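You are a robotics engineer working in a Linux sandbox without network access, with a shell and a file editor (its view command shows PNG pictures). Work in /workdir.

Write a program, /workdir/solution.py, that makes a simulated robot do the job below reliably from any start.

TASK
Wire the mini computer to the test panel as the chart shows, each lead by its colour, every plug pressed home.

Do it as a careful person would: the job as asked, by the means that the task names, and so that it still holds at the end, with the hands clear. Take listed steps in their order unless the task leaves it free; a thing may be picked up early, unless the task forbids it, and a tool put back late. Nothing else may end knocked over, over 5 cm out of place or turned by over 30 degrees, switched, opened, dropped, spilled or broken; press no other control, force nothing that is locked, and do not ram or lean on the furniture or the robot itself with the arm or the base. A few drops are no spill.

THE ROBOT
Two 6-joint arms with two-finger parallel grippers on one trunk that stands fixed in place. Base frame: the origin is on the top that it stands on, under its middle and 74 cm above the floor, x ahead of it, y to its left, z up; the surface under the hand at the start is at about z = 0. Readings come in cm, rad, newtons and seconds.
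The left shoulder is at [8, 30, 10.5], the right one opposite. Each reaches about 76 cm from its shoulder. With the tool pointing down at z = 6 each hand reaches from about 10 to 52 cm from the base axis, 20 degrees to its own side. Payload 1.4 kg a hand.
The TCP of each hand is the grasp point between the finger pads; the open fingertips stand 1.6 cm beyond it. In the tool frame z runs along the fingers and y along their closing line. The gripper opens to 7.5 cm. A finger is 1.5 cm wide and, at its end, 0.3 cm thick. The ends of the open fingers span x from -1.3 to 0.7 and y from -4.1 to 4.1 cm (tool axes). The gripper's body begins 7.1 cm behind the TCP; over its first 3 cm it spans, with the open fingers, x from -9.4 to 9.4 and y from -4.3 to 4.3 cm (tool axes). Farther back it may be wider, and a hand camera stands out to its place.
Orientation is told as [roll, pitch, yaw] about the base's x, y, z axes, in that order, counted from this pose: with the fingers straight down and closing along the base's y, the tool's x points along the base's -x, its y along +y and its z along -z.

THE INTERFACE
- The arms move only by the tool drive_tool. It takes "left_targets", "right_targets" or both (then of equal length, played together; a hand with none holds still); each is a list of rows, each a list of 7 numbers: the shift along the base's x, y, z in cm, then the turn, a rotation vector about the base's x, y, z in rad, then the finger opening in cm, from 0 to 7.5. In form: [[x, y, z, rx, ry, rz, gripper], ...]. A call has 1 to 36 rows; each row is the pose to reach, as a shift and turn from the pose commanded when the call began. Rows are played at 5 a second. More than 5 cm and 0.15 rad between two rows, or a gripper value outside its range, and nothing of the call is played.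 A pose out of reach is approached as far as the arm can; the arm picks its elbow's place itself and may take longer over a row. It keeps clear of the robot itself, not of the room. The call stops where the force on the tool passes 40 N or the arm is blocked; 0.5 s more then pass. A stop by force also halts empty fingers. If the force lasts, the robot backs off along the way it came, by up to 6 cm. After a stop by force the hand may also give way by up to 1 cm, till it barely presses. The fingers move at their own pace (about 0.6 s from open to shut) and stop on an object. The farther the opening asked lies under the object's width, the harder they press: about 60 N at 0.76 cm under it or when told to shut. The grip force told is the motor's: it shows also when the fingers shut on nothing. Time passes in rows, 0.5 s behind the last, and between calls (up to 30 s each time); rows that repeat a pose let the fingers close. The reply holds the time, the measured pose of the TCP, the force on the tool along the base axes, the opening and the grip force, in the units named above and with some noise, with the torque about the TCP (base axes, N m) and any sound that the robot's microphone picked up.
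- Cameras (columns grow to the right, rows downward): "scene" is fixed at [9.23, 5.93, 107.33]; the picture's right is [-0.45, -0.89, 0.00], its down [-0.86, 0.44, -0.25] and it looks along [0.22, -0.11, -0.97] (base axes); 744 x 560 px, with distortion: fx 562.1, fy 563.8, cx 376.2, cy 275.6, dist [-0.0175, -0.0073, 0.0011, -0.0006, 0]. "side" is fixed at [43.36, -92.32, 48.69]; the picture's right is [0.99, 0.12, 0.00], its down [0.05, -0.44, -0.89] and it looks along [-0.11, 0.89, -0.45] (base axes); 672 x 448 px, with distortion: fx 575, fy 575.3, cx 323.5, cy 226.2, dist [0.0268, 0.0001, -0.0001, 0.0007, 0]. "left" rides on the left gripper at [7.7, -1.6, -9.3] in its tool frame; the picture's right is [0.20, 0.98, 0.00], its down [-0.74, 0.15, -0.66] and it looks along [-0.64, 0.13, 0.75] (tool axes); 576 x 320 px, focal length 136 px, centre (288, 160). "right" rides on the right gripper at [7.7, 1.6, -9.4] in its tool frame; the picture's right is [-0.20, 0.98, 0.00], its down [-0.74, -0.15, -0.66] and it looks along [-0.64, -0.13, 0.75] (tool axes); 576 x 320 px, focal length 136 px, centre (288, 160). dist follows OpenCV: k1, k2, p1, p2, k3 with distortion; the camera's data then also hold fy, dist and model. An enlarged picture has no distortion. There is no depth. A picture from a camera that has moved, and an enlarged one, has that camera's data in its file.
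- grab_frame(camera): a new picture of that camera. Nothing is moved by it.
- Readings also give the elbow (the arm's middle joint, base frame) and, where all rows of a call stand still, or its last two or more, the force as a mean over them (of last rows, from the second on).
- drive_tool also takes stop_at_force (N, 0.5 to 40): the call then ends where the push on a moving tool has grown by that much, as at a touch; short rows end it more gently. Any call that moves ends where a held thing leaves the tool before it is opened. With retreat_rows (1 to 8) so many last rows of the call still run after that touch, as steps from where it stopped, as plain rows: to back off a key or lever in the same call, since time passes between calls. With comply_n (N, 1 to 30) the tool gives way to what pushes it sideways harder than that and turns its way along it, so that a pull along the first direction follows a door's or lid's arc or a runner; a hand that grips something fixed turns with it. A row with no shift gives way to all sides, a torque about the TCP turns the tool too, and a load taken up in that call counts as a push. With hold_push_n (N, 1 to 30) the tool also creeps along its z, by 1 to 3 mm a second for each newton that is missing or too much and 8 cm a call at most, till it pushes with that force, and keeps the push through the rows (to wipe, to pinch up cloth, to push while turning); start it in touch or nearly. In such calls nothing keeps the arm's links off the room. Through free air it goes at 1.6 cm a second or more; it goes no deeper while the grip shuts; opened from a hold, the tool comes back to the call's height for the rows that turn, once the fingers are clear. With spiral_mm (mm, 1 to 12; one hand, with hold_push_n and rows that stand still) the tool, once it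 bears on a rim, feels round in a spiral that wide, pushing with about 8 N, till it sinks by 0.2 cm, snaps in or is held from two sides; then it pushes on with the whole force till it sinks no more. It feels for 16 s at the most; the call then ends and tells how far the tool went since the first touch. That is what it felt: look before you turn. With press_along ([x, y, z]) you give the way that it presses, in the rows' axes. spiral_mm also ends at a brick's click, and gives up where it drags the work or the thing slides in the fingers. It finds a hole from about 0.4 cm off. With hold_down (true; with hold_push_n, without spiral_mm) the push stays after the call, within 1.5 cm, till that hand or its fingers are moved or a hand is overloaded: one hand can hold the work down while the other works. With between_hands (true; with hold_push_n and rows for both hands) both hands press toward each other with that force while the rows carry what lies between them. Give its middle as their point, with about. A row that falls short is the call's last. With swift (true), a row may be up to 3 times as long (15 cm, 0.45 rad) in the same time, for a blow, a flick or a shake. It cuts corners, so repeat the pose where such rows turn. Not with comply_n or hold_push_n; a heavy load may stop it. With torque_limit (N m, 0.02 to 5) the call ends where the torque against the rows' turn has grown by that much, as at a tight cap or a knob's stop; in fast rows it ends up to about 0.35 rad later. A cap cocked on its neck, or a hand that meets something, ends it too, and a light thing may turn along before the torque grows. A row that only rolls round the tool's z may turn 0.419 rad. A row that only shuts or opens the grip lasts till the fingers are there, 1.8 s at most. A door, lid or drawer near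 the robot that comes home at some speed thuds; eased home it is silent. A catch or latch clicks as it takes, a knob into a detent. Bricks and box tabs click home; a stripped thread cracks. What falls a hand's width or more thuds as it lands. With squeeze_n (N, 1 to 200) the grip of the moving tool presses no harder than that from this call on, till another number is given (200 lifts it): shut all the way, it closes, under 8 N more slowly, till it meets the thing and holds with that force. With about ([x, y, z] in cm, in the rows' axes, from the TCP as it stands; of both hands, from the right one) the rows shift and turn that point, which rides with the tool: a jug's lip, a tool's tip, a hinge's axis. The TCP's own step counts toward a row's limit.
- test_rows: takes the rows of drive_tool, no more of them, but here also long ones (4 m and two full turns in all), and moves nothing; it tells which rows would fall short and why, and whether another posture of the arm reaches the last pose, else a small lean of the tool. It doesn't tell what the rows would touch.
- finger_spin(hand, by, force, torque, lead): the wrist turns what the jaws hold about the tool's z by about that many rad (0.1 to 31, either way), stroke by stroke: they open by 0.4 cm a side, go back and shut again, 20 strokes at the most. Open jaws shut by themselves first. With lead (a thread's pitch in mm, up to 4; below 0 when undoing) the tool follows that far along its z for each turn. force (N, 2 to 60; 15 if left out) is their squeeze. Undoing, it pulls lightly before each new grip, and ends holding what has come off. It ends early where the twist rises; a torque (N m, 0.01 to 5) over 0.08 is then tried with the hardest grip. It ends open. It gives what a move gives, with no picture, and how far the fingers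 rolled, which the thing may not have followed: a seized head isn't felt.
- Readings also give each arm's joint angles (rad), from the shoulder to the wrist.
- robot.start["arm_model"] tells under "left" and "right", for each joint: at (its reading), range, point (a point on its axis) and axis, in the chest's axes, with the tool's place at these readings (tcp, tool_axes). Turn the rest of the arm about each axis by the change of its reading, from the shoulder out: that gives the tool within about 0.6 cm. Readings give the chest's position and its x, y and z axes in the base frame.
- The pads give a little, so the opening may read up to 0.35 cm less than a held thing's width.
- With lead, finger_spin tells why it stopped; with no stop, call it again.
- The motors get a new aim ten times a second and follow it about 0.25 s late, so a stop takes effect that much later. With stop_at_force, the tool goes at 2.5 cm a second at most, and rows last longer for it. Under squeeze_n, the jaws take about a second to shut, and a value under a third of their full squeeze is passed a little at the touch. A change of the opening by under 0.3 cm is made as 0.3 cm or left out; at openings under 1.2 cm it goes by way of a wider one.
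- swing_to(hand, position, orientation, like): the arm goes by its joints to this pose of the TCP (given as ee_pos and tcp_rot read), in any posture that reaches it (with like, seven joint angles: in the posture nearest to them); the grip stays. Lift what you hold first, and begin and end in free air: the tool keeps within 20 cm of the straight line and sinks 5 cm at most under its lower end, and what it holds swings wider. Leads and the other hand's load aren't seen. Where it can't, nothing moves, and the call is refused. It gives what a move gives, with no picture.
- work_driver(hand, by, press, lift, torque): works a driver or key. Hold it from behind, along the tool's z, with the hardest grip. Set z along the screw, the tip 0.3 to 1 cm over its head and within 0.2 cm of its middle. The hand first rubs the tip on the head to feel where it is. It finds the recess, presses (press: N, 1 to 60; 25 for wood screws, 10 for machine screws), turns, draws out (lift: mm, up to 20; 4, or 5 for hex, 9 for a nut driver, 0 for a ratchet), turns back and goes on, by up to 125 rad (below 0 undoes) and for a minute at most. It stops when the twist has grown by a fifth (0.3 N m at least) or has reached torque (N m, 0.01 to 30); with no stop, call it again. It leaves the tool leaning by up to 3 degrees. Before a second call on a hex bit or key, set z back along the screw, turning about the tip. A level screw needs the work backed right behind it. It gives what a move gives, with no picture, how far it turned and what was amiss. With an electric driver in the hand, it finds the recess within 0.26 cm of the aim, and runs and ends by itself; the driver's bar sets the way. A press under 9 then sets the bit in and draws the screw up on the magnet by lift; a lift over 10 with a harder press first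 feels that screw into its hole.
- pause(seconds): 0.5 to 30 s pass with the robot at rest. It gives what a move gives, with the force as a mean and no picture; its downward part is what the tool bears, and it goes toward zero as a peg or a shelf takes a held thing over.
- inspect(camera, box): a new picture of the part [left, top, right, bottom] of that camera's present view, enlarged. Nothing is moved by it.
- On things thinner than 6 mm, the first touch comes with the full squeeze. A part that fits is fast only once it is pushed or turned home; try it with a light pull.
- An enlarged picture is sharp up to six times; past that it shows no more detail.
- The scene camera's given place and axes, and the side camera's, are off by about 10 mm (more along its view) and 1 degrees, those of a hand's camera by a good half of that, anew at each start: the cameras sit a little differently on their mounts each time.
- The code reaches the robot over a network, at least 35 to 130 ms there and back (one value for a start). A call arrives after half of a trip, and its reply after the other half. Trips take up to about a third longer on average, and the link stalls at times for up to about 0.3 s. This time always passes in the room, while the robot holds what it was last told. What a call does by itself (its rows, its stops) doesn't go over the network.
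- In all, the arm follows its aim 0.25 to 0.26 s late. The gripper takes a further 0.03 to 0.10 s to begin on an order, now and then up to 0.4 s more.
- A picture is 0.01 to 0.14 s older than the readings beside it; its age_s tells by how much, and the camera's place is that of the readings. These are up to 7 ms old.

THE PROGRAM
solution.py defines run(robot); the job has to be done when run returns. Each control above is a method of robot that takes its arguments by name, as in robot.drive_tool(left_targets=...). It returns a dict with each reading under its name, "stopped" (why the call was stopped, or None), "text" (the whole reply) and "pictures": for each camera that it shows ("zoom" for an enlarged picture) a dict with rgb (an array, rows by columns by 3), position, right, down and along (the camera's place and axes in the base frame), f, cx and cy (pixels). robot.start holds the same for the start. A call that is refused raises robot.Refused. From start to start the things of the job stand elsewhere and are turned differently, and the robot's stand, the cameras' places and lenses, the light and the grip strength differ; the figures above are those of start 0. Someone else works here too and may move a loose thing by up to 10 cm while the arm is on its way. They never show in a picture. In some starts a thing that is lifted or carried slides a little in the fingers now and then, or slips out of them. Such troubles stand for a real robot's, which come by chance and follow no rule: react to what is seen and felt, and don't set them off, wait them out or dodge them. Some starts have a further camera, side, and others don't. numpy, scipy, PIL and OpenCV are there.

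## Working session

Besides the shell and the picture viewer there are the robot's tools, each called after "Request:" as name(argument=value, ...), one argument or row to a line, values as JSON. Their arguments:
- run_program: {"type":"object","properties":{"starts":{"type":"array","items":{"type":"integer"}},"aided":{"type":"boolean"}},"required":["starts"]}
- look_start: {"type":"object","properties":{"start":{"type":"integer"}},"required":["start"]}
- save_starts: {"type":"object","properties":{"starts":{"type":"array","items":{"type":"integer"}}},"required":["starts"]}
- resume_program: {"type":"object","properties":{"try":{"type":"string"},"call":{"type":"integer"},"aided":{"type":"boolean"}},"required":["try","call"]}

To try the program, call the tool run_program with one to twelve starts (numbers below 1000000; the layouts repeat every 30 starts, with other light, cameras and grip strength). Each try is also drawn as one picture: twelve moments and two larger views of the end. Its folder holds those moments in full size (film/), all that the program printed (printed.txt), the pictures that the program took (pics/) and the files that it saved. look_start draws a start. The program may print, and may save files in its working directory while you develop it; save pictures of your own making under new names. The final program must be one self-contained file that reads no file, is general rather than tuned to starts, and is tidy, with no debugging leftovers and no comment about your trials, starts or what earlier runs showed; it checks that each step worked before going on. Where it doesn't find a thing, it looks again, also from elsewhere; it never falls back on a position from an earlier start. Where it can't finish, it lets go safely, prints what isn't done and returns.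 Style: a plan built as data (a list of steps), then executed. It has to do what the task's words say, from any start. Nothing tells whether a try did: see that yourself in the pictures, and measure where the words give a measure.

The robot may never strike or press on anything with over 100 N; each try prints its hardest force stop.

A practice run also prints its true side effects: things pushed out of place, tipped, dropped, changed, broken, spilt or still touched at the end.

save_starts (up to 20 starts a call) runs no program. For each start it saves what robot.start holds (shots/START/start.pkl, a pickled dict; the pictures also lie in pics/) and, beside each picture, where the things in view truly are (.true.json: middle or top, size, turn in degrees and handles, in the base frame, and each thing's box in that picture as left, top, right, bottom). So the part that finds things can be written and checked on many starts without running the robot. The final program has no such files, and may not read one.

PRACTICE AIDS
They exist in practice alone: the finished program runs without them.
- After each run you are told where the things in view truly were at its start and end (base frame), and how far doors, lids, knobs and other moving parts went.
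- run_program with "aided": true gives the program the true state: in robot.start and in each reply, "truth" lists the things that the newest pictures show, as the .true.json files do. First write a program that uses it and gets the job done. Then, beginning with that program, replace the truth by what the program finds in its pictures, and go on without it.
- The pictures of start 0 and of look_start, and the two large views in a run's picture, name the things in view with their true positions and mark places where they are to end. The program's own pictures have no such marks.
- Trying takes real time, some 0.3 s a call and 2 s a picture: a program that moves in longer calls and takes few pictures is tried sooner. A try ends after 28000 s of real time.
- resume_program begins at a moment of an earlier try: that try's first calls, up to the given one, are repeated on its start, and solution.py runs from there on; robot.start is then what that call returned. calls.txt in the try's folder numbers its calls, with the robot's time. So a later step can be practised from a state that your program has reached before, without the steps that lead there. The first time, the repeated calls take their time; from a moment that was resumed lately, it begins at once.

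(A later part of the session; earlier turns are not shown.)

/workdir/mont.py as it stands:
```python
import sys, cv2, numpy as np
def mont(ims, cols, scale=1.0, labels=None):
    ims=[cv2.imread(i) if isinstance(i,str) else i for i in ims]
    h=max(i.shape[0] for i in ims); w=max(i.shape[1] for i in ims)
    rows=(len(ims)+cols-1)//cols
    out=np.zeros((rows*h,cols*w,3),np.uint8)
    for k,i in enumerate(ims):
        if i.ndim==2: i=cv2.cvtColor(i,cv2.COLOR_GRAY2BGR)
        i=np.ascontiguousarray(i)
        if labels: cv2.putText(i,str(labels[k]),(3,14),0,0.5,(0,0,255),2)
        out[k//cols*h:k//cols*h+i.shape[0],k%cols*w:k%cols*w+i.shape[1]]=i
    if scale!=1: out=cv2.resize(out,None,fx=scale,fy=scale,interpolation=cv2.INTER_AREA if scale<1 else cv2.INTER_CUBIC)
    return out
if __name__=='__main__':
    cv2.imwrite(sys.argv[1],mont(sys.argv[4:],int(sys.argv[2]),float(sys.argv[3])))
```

View /workdir/v/a.png

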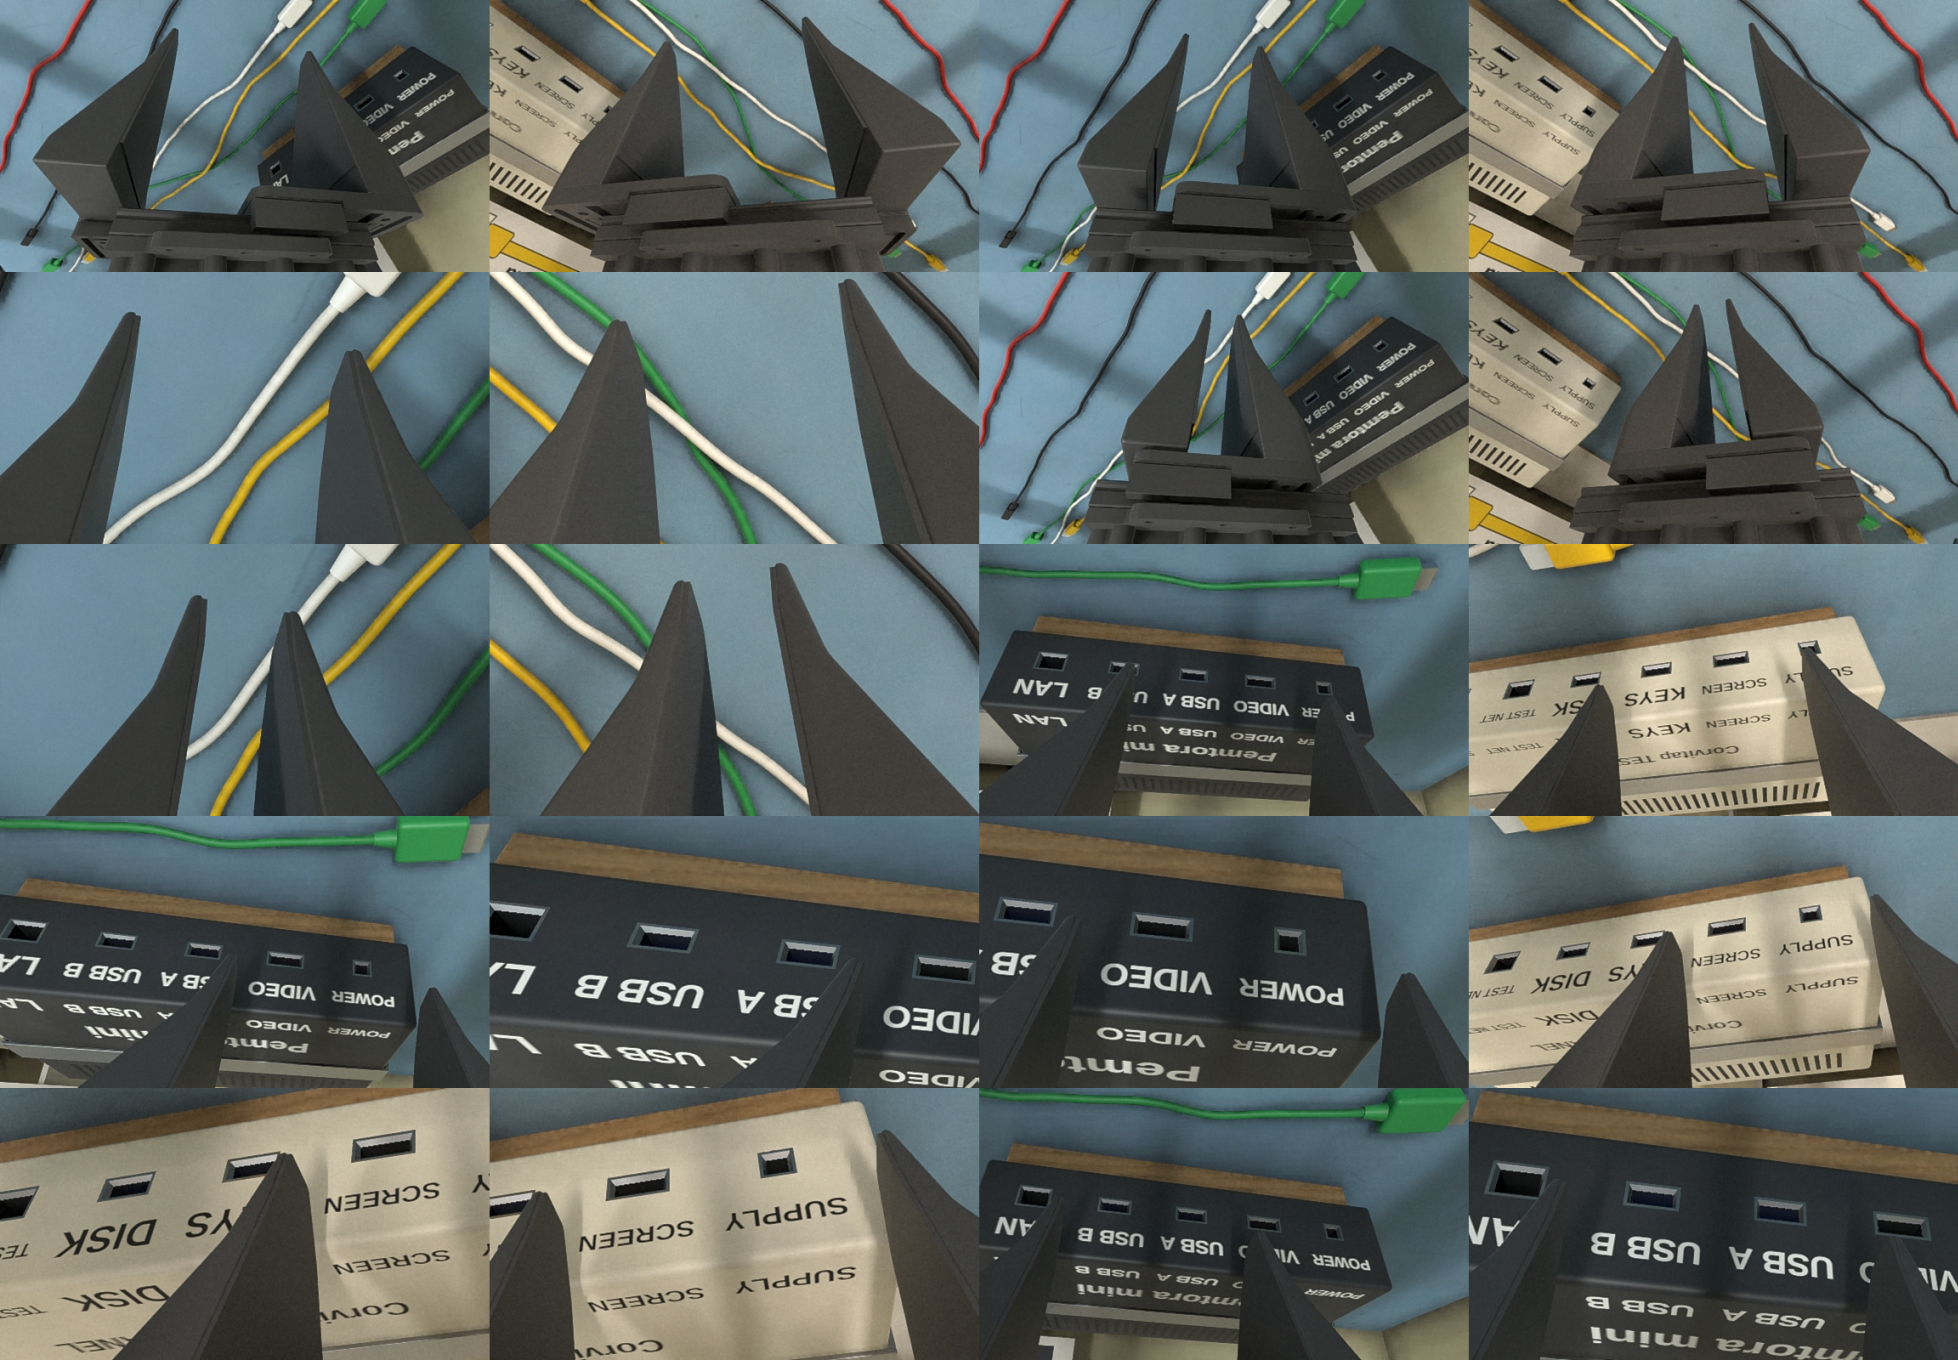

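```bash
cd /workdir; cat > ld.py <<'E'
import pickle,numpy as np,cv2,glob
from dev import *
from mont import mont
def views(run,tag=None):
    out=[]
    for t,cam,box,r,last in pickle.load(open(f'runs/{run}/log.pkl','rb')):
        if tag and t!=tag: continue
        p=dict(list(r['pictures'].values())[0]); p['hand']=cam; p['last']=last; p['tag']=t
        p['R']=np.array([p['right'],p['down'],p['along']]).T; out.append(p)
    return out
def rect(p,O,U,V,ur,vr,res,R=None,t=None):
    R=p['R'] if R is None else R; t=p['position'] if t is None else t
    K=np.array([[p['f'],0,p['cx']-.5],[0,p.get('fy',p['f']),p['cy']-.5],[0,0,1]])
    U=np.array(U,float);V=np.array(V,float)
    H=K@R.T@np.c_[U*res,V*res,np.array(O)+U*ur[0]+V*vr[0]-t]
    return cv2.warpPerspective(p['rgb'][...,::-1].copy(),H,(int((ur[1]-ur[0])/res),int((vr[1]-vr[0])/res)),flags=cv2.INTER_LINEAR|cv2.WARP_INVERSE_MAP)
E
python3 - <<'E'
from ld import *
V=views('008_start2','dev')
L=[v for v in V if v['hand']=='left'];R=[v for v in V if v['hand']=='right']
ims=[rect(L[0],[41,17,4],[0,-1,0],[0,0,-1],(-12,12),(-4,4),0.025),rect(R[0],[43,-25,4],[0,-1,0],[0,0,-1],(-12,12),(-4,4),0.025),
rect(L[1],[41,17,4],[0,-1,0],[0,0,-1],(-12,12),(-4,4),0.025),rect(R[4],[43,-25,4],[0,-1,0],[0,0,-1],(-12,12),(-4,4),0.025)]
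for im in ims:
    for x in range(0,960,40): cv2.line(im,(x,0),(x,8 if x%200 else 16),(0,0,255))
    for y in range(0,320,40): cv2.line(im,(0,y),(8,y),(0,0,255))
cv2.imwrite('v/a.png',mont(ims,2))
E
```

```text
(no output)
```

View /workdir/v/a.png

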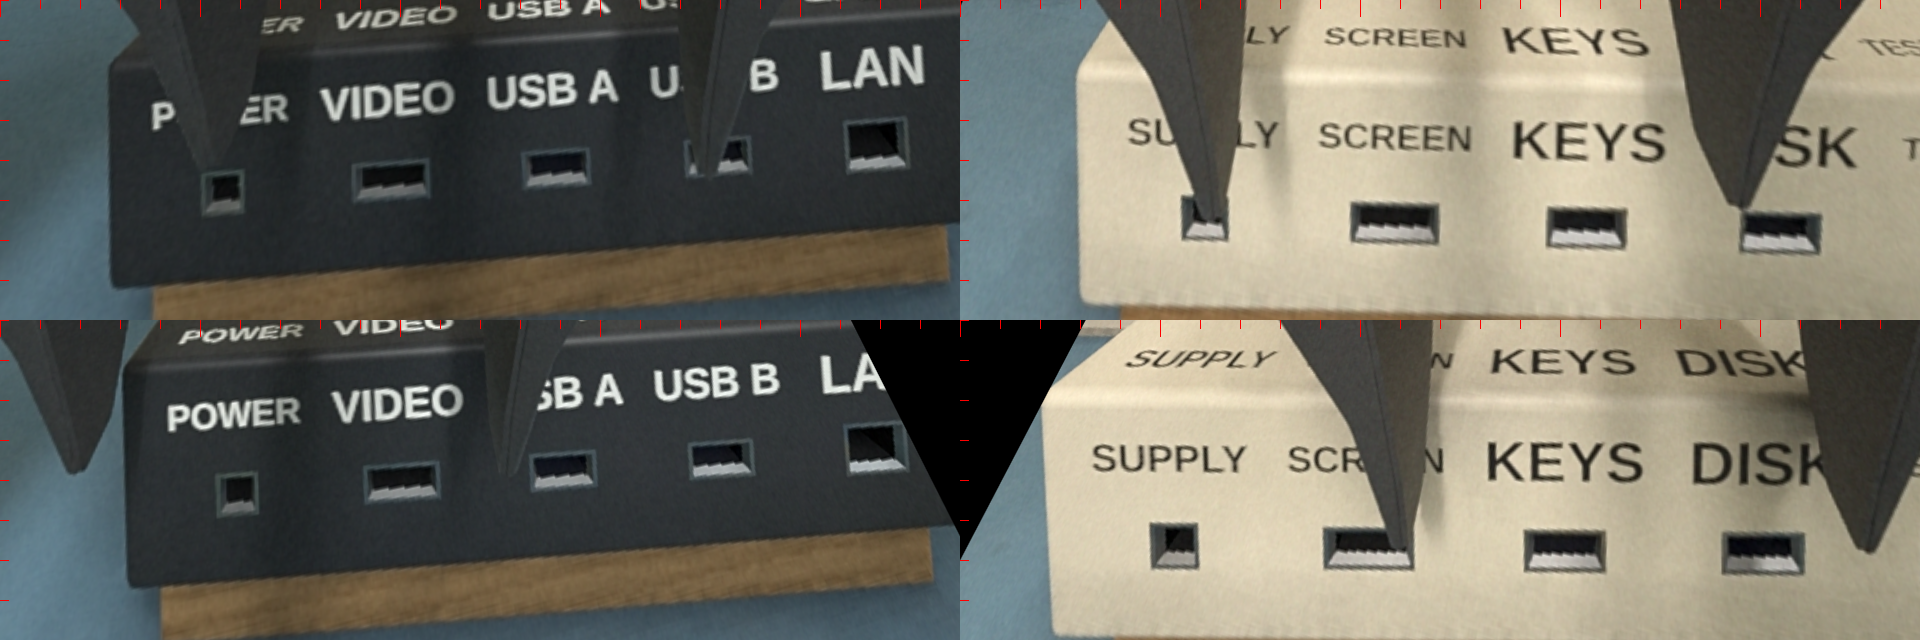

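```bash
cd /workdir; cat > vis.py <<'E'
import numpy as np, cv2
from scipy.spatial.transform import Rotation

def turn(v): return Rotation.from_rotvec(v).as_matrix()
def rotvec(R): return Rotation.from_matrix(R).as_rotvec()
def frame(p=(0,0,0),R=None):
    T=np.eye(4); T[:3,3]=p
    if R is not None: T[:3,:3]=R
    return T
def inv(T): return frame(-T[:3,:3].T@T[:3,3],T[:3,:3].T)
def apply(T,P): return np.asarray(P)@T[:3,:3].T+T[:3,3]
def twist(x): return frame(x[:3],turn(x[3:6]))
def untwist(T): return np.r_[T[:3,3],rotvec(T[:3,:3])]
def unit(v): return v/np.maximum(np.linalg.norm(v,axis=-1,keepdims=True),1e-9)

class View:
    def __init__(s,p):
        s.rgb=np.asarray(p['rgb'],np.float32); s.f=p['f']; s.c=np.array([p['cx']-.5,p['cy']-.5]); s.h,s.w=s.rgb.shape[:2]
        u,_,v=np.linalg.svd(np.array([p['right'],p['down'],p['along']]).T); s.T=frame(p['position'],u@v)
        s.hidden=np.zeros((s.h,s.w),np.float32)
    def project(s,P): return s.f*P[...,:2]/np.maximum(P[...,2:],0.1)+s.c
    def homography(s,T,u0,v0,res):
        K=np.array([[s.f,0,s.c[0]],[0,s.f,s.c[1]],[0,0,1]])
        return K@np.c_[-T[:3,1]*res,-T[:3,2]*res,apply(T,[0,-u0,-v0])]
    def sample(s,img,px):
        px=np.asarray(px,np.float32); return cv2.remap(img,px[...,0],px[...,1],cv2.INTER_LINEAR,borderMode=cv2.BORDER_REPLICATE)
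    def clear(s,px,m=3):
        ok=(px[:,0]>m)&(px[:,0]<s.w-1-m)&(px[:,1]>m)&(px[:,1]<s.h-1-m)
        return ok&(s.sample(s.hidden,px[None])[0]<0.5)

# left bearing, right end, advance in 1/2048 em
REG=dict(A=(4,1362,1366),B=(168,1258,1366),C=(104,1381,1479),D=(168,1381,1479),E=(168,1278,1366),H=(168,1312,1479),I=(189,380,569),K=(168,1343,1366),L=(168,1071,1139),N=(168,1312,1479),O=(97,1495,1593),P=(168,1258,1366),R=(168,1384,1479),S=(93,1272,1366),T=(46,1204,1251),U=(158,1321,1479),Y=(45,1321,1366))
BOLD=dict(A=(51,1425,1479),B=(137,1386,1479),D=(137,1393,1479),E=(137,1286,1366),I=(137,432,569),L=(137,1188,1251),N=(137,1341,1479),O=(84,1507,1593),P=(137,1296,1366),R=(137,1437,1479),S=(59,1286,1366),U=(123,1353,1479),V=(14,1352,1366),W=(2,1931,1933))
KERN={'LY':-152,' A':-76,'T ':-37,'P ':-37}
def letters(word,bold):
    x=0; out=[]
    for i,ch in enumerate(word):
        a,b,adv=(BOLD if bold else REG).get(ch,(0,0,569))
        if ch!=' ': out.append((ch,(x+a)/1409,(x+b)/1409))
        x+=adv+KERN.get(word[i:i+2],0)
    mid=(out[0][1]+out[-1][2])/2
    return [(ch,a-mid,b-mid) for ch,a,b in out]
def glyph(ch,bold):
    im=np.zeros((200,200),np.uint8); cv2.putText(im,ch,(30,150),cv2.FONT_HERSHEY_SIMPLEX,4,255,19 if bold else 12)
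    x,y,w,h=cv2.boundingRect(im); return im[y:y+h,x:x+w].astype(np.float32)/255
RES=0.02
class Face:
    def __init__(s,spec):
        s.__dict__.update(spec); n=len(s.labels); s.us=(np.arange(n)-(n-1)/2)*s.pitch
        s.u0,s.v0=-s.half-1,-s.top-0.6; W,H=int((2*s.half+2)/RES),int((s.top+s.bottom+1.2)/RES)
        s.ink=np.zeros((H,W),np.float32); s.patches=[]
        for k,((word,cap,du,dv),u) in enumerate(zip(s.labels,s.us)):
            for ch,a,b in letters(word,s.bold):
                g=glyph(ch,s.bold); x0,x1=(u+du+np.array([a,b])*cap-s.u0)/RES; y0,y1=(-s.rise+dv+np.array([-.5,.5])*cap-s.v0)/RES
                g=cv2.GaussianBlur(np.pad(g,8),(0,0),1); sx,sy=(x1-x0)/(g.shape[1]-16),(y1-y0)/(g.shape[0]-16)
                s.ink+=cv2.warpAffine(g,np.array([[sx,0,x0-7.5*sx],[0,sy,y0-7.5*sy]]),(W,H))
                m=0.3*cap/RES; s.patches.append((k,int(x0-m),int(y0-m*.7),int(x1+m),int(y1+m*.7)))
    def point(s,x,y): return np.stack([0*x,-(s.u0+x*RES),-(s.v0+y*RES)],-1)
    def flat(s,view,T,scale=1,pad=0):
        Hm=view.homography(T,s.u0-pad*RES*scale,s.v0-pad*RES*scale,RES*scale); size=(s.ink.shape[1]//scale+2*pad,s.ink.shape[0]//scale+2*pad)
        fl=cv2.INTER_LINEAR|cv2.WARP_INVERSE_MAP
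        return cv2.warpPerspective(view.rgb,Hm,size,flags=fl,borderMode=cv2.BORDER_REPLICATE),cv2.warpPerspective(view.hidden,Hm,size,flags=fl,borderValue=1)
    def coarse(s,view,T0):
        sc=5; tpl=cv2.GaussianBlur(s.ink*s.sign,(0,0),3)
        for u,(w,h) in zip(s.us,s.frames):
            a=((np.array([u-w/2+.1,-h/2+.1])-[s.u0,s.v0])/RES).astype(int); b=((np.array([u+w/2-.1,h/4])-[s.u0,s.v0])/RES).astype(int)
            tpl[a[1]:b[1],a[0]:b[0]]=-1 if s.sign<0 else -0.15
        tpl=cv2.GaussianBlur(tpl,(0,0),3)[::sc,::sc]; band=lambda a:cv2.GaussianBlur(a,(0,0),1)-cv2.GaussianBlur(a,(0,0),4)
        x0,x1,y0,y1=14,tpl.shape[1]-14,9,tpl.shape[0]-16; tpl=band(tpl)[y0:y1,x0:x1]; pad=80
        def score(x):
            T=inv(view.T)@T0@twist(np.array([x[0],0,-0.6*x[0],x[2],0,x[1]])); im,_=s.flat(view,T,sc,pad)
            g=band(np.log(im.mean(2)+40)); g=np.clip(g,-.3,.3)
            r=cv2.matchTemplate(g,tpl,cv2.TM_CCOEFF_NORMED); _,v,_,(i,j)=cv2.minMaxLoc(r)
            return v,T@frame([0,-(i-pad-x0)*RES*sc,-(j-pad-y0)*RES*sc])
        res=[(score((a,b,c))[0],a,b,c) for a in np.arange(-6,6.1,1) for b in (-.2,-.1,0,.1,.2) for c in (-.06,0,.06)]
        v,*x=max(res); x=np.array(x)
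        for st in (1,1,.5,.5,.25):
            for k,d in enumerate((.5,.05,.03)):
                for sg in (-1,1):
                    y=x.copy(); y[k]+=sg*d*st; w=score(y)[0]
                    if w>v: v,x=w,y
        return score(x)
    def match(s,view,T,reach):
        pad=int(reach/RES)+1; im,hid=s.flat(view,T,1,pad); g=cv2.GaussianBlur(im.mean(2),(0,0),1.5)*s.sign
        tpl=cv2.GaussianBlur(s.ink,(0,0),2.3); X=[];Y=[];I=[]
        for n,(k,x0,y0,x1,y1) in enumerate(s.patches):
            if hid[y0+pad:y1+pad,x0+pad:x1+pad].max()>0.5: continue
            r=cv2.matchTemplate(g[y0:y1+2*pad,x0:x1+2*pad],tpl[y0:y1,x0:x1],cv2.TM_CCOEFF_NORMED); _,v,_,(i,j)=cv2.minMaxLoc(r)
            if v<0.68 or min(i,j)<1 or max(i,j)>2*pad-1: continue
            dx=i-pad+.5*(r[j,i-1]-r[j,i+1])/(r[j,i-1]-2*v+r[j,i+1]-1e-9); dy=j-pad+.5*(r[j-1,i]-r[j+1,i])/(r[j-1,i]-2*v+r[j+1,i]-1e-9)
            cx,cy=np.float64((x0+x1)/2),np.float64((y0+y1)/2)
            X.append(s.point(cx,cy)); Y.append(s.point(cx+dx,cy+dy)); I.append((n,k,v))
        return np.array(X).reshape(-1,3),view.project(apply(T,np.array(Y).reshape(-1,3))),I
    def edge_points(s):
        P=[];N=[];I=[]
        for k,(u,(w,h)) in enumerate(zip(s.us,s.frames)):
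            for a in (-.3,0,.3):
                for sg in (-1,1):
                    P+=[[0,-u+a*w,sg*h/2],[0,-u+sg*w/2,a*h]]; N+=[[0,0,sg],[0,sg,0]]; I+=[(k,1,sg,a),(k,0,sg,a)]
        return np.array(P),np.array(N,float),I
    def edges(s,view,T,reach):
        P,N,I=s.edge_points(); A=np.cross(N,[1,0,0]); ds=np.arange(-reach-.04,reach+.041,.01)
        px=view.project(apply(T,P[:,None,None]+ds[None,:,None,None]*N[:,None,None]+np.linspace(-.1,.1,7)[None,None,:,None]*A[:,None,None]))
        c=view.sample(view.rgb,px.reshape(len(P),-1,2)).reshape(len(P),len(ds),7,3).mean(2)
        g=c@np.array(s.frame_tint); g=g[:,:-4]-g[:,4:]; j=g[:,2:-2].argmax(1)+2; i=np.arange(len(P))
        off=ds[j+2]+.01*np.clip(.5*(g[i,j-1]-g[i,j+1])/(g[i,j-1]-2*g[i,j]+g[i,j+1]-1e-9),-1,1)
        ok=(j>2)&(j<g.shape[1]-3)&(g[i,j]>3)&view.clear(px[:,len(ds)//2,3])
        Y=view.project(apply(T,P+off[:,None]*N)); d=unit(view.project(apply(T,P+off[:,None]*N+A*.1))-Y)
        return P[ok],Y[ok],np.c_[d[:,1],-d[:,0]][ok],[I[k] for k in np.flatnonzero(ok)]

def solve(resid,x0,sig,scale=2.,n=8):
    x=np.array(x0,float); sig=np.asarray(sig,float)
    for it in range(n):
        r=resid(x); J=np.stack([(resid(x+np.eye(len(x))[k]*1e-4)-r)/1e-4 for k in range(len(x))],1)
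        w=1/(1+(r/(scale*(3 if it<2 else 1)))**2); Hs=J.T@(J*w[:,None])+np.diag(sig**-2)
        x=x-np.linalg.solve(Hs,J.T@(w*r)+x/sig**2)
    return x,np.linalg.inv(Hs),resid(x)
E
cat > dmodel.py <<'E'
from ld import *; from vis import *
np.set_printoptions(precision=3,suppress=True,linewidth=200)
k=3.6/163;k2=3.6/192
SPEC={'left':dict(pitch=3.6,half=9.6,top=2.9,bottom=1.9,rise=1.7,bold=True,sign=1,frame_tint=(0,.5,.5),labels=[['POWER',.55,0,0],['VIDEO',.66,0,0],['USB A',.66,0,0],['USB B',.65,0,0],['LAN',.82,0,0]],frames=[[.9,.9],[1.68,.8],[1.48,.8],[1.48,.8],[1.4,1.15]]),
'right':dict(pitch=3.6,half=11.4,top=2.9,bottom=1.9,rise=1.7,bold=False,sign=-1,frame_tint=(-1,0,0),labels=[['SUPPLY',.52,0,0],['SCREEN',.49,0,0],['KEYS',.77,0,0],['DISK',.82,0,0],['TEST NET',.42,0,0],['SHOP NET',.40,0,0]],frames=[[.9,.9],[1.68,.8],[1.48,.8],[1.48,.8],[1.4,1.15],[1.4,1.15]])}
def fitface(F,v,T,edges=True):
    for reach in (.35,.15,.1):
        X,Y,I=F.match(v,T,reach); pxcm=v.f/T[2,3]
        if len(X)<4: return None
        P,Q,N,I2=F.edges(v,T,0.12 if reach>.12 else .07)
        if reach>.2: P,Q,N=P[:0],Q[:0],N[:0]
        def res(x):
            Tx=T@twist(x); return np.r_[(v.project(apply(Tx,X))-Y).ravel()/(.012*pxcm),((v.project(apply(Tx,P))-Q)*N).sum(1)/(.02*pxcm)]
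        x,C,r=solve(res,np.zeros(6),[1,1,1,.1,.03,.1]); T=T@twist(x)
    return T,(X,Y,I,P,Q,N,I2),r
if __name__=='__main__':
  ims=[]
  for h in SPEC:
    F=Face(SPEC[h]); V=[View(v) for v in views('008_start2','dev') if v['hand']==h]
    for v in V[:2]:
        sc,T=F.coarse(v,frame([41,17,4] if h=='left' else [43,-25,4])); 
        T,(X,Y,I,P,*_),r=fitface(F,v,T); print(h,sc,untwist(v.T@T),len(X),len(P),np.median(abs(r)),np.mean([i[2] for i in I]))
        im=F.flat(v,T)[0][...,::-1].astype(np.uint8).copy(); cv2.drawContours(im,cv2.findContours((F.ink>.5).astype(np.uint8),cv2.RETR_LIST,1)[0],-1,(0,0,255))
        for p in F.edge_points()[0]: im[int(round((-p[2]-F.v0)/RES)),int(round((-p[1]-F.u0)/RES))]=(0,255,0)
        ims.append(im)
  cv2.imwrite('v/a.png',mont(ims,1))
E
time python3 dmodel.py
```

```text
left 0.7084037661552429 [39.083 15.14   5.466 -0.036 -0.004  0.044] 16 52 0.6330358388210631 0.9361893385648727
left 0.6931708455085754 [39.477 15.42   5.523 -0.047  0.002  0.029] 17 58 0.7562365501507146 0.9448086233700023
right 0.6050605177879333 [ 38.984 -29.154   6.071   0.008  -0.055  -0.019] 20 58 0.36652894875145425 0.9378610789775849Traceback (most recent call last):
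  File "/workdir/dmodel.py", line 22, in <module>
    T,(X,Y,I,P,*_),r=fitface(F,v,T); print(h,sc,untwist(v.T@T),len(X),len(P),np.median(abs(r)),np.mean([i[2] for i in I]))
    ^^^^^^^^^^^^^^^^
TypeError: cannot unpack non-iterable NoneType object

real	0m6.805s
user	0m6.601s
sys	0m0.231s
```

View /workdir/v/a.png

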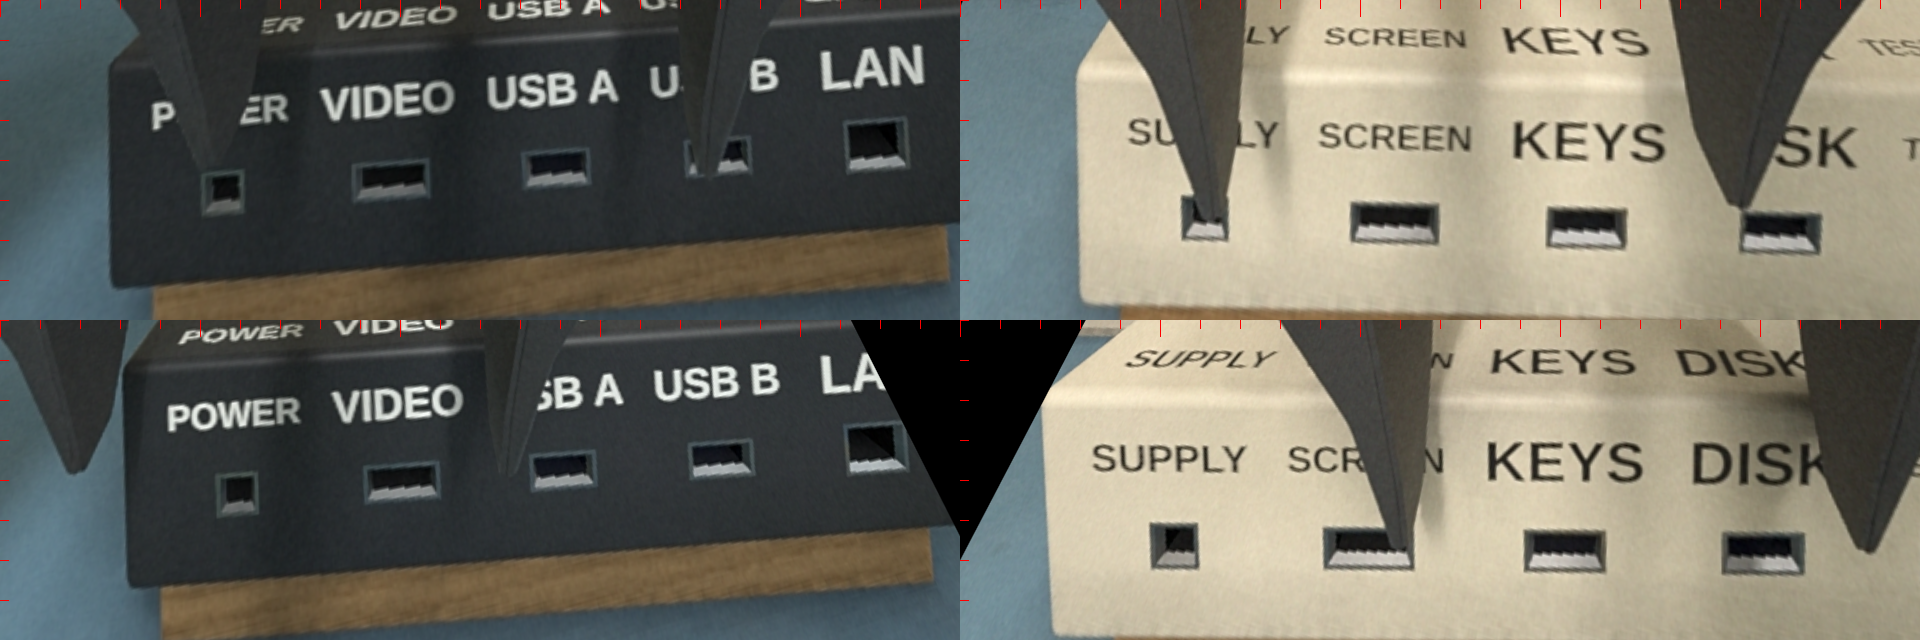

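```bash
cd /workdir; cat > dbundle.py <<'E'
from dmodel import *
from scipy.optimize import least_squares
import copy,sys
ims=[]
for h in SPEC:
    S=copy.deepcopy(SPEC[h]); F=Face(S); items=[]
    for run in ('008_start0','008_start2'):
        V=[View(v) for v in views(run,'dev') if v['hand']==h]
        sc,T=F.coarse(V[0],frame([39,17,5.5] if h=='left' else [39,-27,5.5])); W=V[0].T@fitface(F,V[0],T)[0]
        if run=='008_start0': V+=[View(v) for v in views('007_start0','dev') if v['hand']==h]
        for v in V:
            best=None
            for dz in (0,-.5,.5):
              for dy in (0,-.5,.5):
                o=fitface(F,v,inv(v.T)@W@frame([0,dy,dz]))
                if o and (best is None or len(o[1][0])>len(best[1][0])): best=o
            if best and len(best[1][0])>=8: items.append([v,best[0],run])
    print(h,len(items)); n=len(S['labels'])
    for rnd in range(4):
        obs=[]
        for it in items:
            it[1],o,r=fitface(F,it[0],it[1]); obs.append(o)
        def res(p):
            rise=p[0]; W=p[1:1+3*n].reshape(n,3); Fr=p[1+3*n:1+5*n].reshape(n,2); out=[]
            for k,((v,T,_),(X,Y,I,P,Q,N,I2)) in enumerate(zip(items,obs)):
                Tx=T@twist(p[1+5*n+6*k:][:6]); w=np.array([i[1] for i in I]); X=X.copy(); P=P.copy()
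                cen=-(F.us+np.array([l[2] for l in S['labels']]))[w]
                X[:,1]=cen+(X[:,1]-cen)*(1+W[w,0])-W[w,1]; X[:,2]+=rise-W[w,2]
                for j,(kk,ax,sg,a) in enumerate(I2): P[j,1+ax]+=sg*Fr[kk,ax]/2
                pxcm=v.f/T[2,3]
                out+=[(v.project(apply(Tx,X))-Y).ravel()/(.01*pxcm),((v.project(apply(Tx,P))-Q)*N).sum(1)/(.015*pxcm)]
            out.append([W[:,2].sum()*1000]); return np.concatenate(out)
        sol=least_squares(res,np.zeros(1+5*n+6*len(items)),loss='cauchy',f_scale=1.5,max_nfev=12); p=sol.x
        S['rise']+=p[0]; W=p[1:1+3*n].reshape(n,3); Fr=p[1+3*n:1+5*n].reshape(n,2)
        for k in range(n):
            l=S['labels'][k]; l[1]*=1+W[k,0]; l[2]+=W[k,1]; l[3]+=W[k,2]; S['frames'][k]=list(np.array(S['frames'][k])+Fr[k])
        for k,it in enumerate(items): it[1]=it[1]@twist(p[1+5*n+6*k:][:6])
        F=Face(S); print(np.median(abs(sol.fun)),S['rise'])
    print([[l[0]]+[round(float(x),3) for x in l[1:]] for l in S['labels']]); print(np.array(S['frames']).ravel())
    for v,T,run in items[::2]: print(run,v.T[:3,3].round(1),untwist(v.T@T))
    pickle.dump((S,[(T,run,v.T) for v,T,run in items]),open(f'face_{h}.pkl','wb'))
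    st=[]
    for v,T,_ in items:
        im,hid=F.flat(v,T); im[hid>.5]=np.nan; st.append(im)
    im=np.nan_to_num(np.nanmedian(st,0))[...,::-1].astype(np.uint8).copy(); ims.append(im.copy())
    cv2.drawContours(im,cv2.findContours((F.ink>.5).astype(np.uint8),cv2.RETR_LIST,1)[0],-1,(0,0,255))
    for p in F.edge_points()[0]: im[int(round((-p[2]-F.v0)/RES)),int(round((-p[1]-F.u0)/RES))]=(0,255,0)
    ims.append(im)
cv2.imwrite('v/a.png',mont(ims,1,1.4))
E
time python3 dbundle.py 2>&1 | grep -v Warn
```

```text
left 18
0.28210817539716915 1.6725949856168785
0.2652251644348383 1.6727973211756255
0.2608716324998464 1.672668348262858
0.26235317612660974 1.672428063835269
[['POWER', 0.528, 0.006, -0.004], ['VIDEO', 0.643, -0.023, -0.006], ['USB A', 0.651, 0.005, 0.0], ['USB B', 0.638, -0.004, 0.0], ['LAN', 0.816, -0.011, 0.01]]
[0.923 0.858 1.696 0.755 1.516 0.758 1.516 0.761 1.479 1.092]
008_start0 [24.7 15.2 17.6] [38.747 15.33   5.919  0.025  0.004  0.014]
008_start0 [26.8 19.3 15.9] [38.922 15.509  5.595  0.022  0.002  0.009]
008_start0 [26.5 11.6 15.6] [38.864 14.717  5.819  0.024  0.     0.007]
008_start0 [26.5 11.6 15.6] [38.885 14.723  5.809  0.026 -0.005  0.008]
008_start0 [23.2 14.6 25.4] [38.437 15.405  6.702  0.023  0.02   0.009]
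008_start2 [26.9 19.4 15.7] [39.455 15.417  5.547 -0.043  0.017  0.035]
008_start2 [26.9 19.4 15.7] [39.457 15.418  5.546 -0.043  0.017  0.035]
008_start2 [26.7 11.6 15.5] [39.093 14.59   5.236 -0.039  0.02   0.032]
008_start2 [22.3 26.6 17. ] [38.833 15.965  5.601 -0.041  0.023  0.027]
right 15
0.3227835452442828 1.7267472867872395
0.3210744425102656 1.7274178769438415
0.3296511453433432 1.7276941898702716
0.3240072190408363 1.7281044291951153
[['SUPPLY', 0.514, -0.014, 0.014], ['SCREEN', 0.478, -0.025, 0.003], ['KEYS', 0.754, 0.024, -0.004], ['DISK', 0.795, 0.005, -0.007], ['TEST NET', 0.416, -0.0, -0.001], ['SHOP NET', 0.389, 0.013, -0.005]]
[0.895 0.9   1.673 0.813 1.491 0.818 1.497 0.821 1.44  1.138 1.398 1.071]
008_start0 [ 26.9 -23.4  17.5] [ 38.403 -29.586   6.015   0.052  -0.012  -0.015]
008_start0 [ 28.3 -19.6  15.6] [ 38.485 -29.166   5.594   0.05   -0.014  -0.012]
008_start0 [ 29.  -27.3  15.5] [ 38.744 -30.079   6.03    0.049  -0.025  -0.011]
008_start0 [ 29.  -27.3  15.5] [ 38.765 -30.076   6.027   0.049  -0.029  -0.01 ]
008_start0 [ 23.4 -20.5  25.5] [ 37.881 -28.924   6.626   0.057   0.01   -0.016]
008_start2 [ 28.2 -19.8  15.6] [ 38.998 -28.481   5.716   0.013  -0.067  -0.013]
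008_start2 [ 28.2 -19.8  15.6] [ 38.992 -28.481   5.726   0.012  -0.07   -0.013]
008_start2 [ 29.1 -27.4  15.3] [ 39.238 -29.708   5.748  -0.     -0.067  -0.013]
real	0m39.840s
user	0m47.737s
sys	0m1.547s
```

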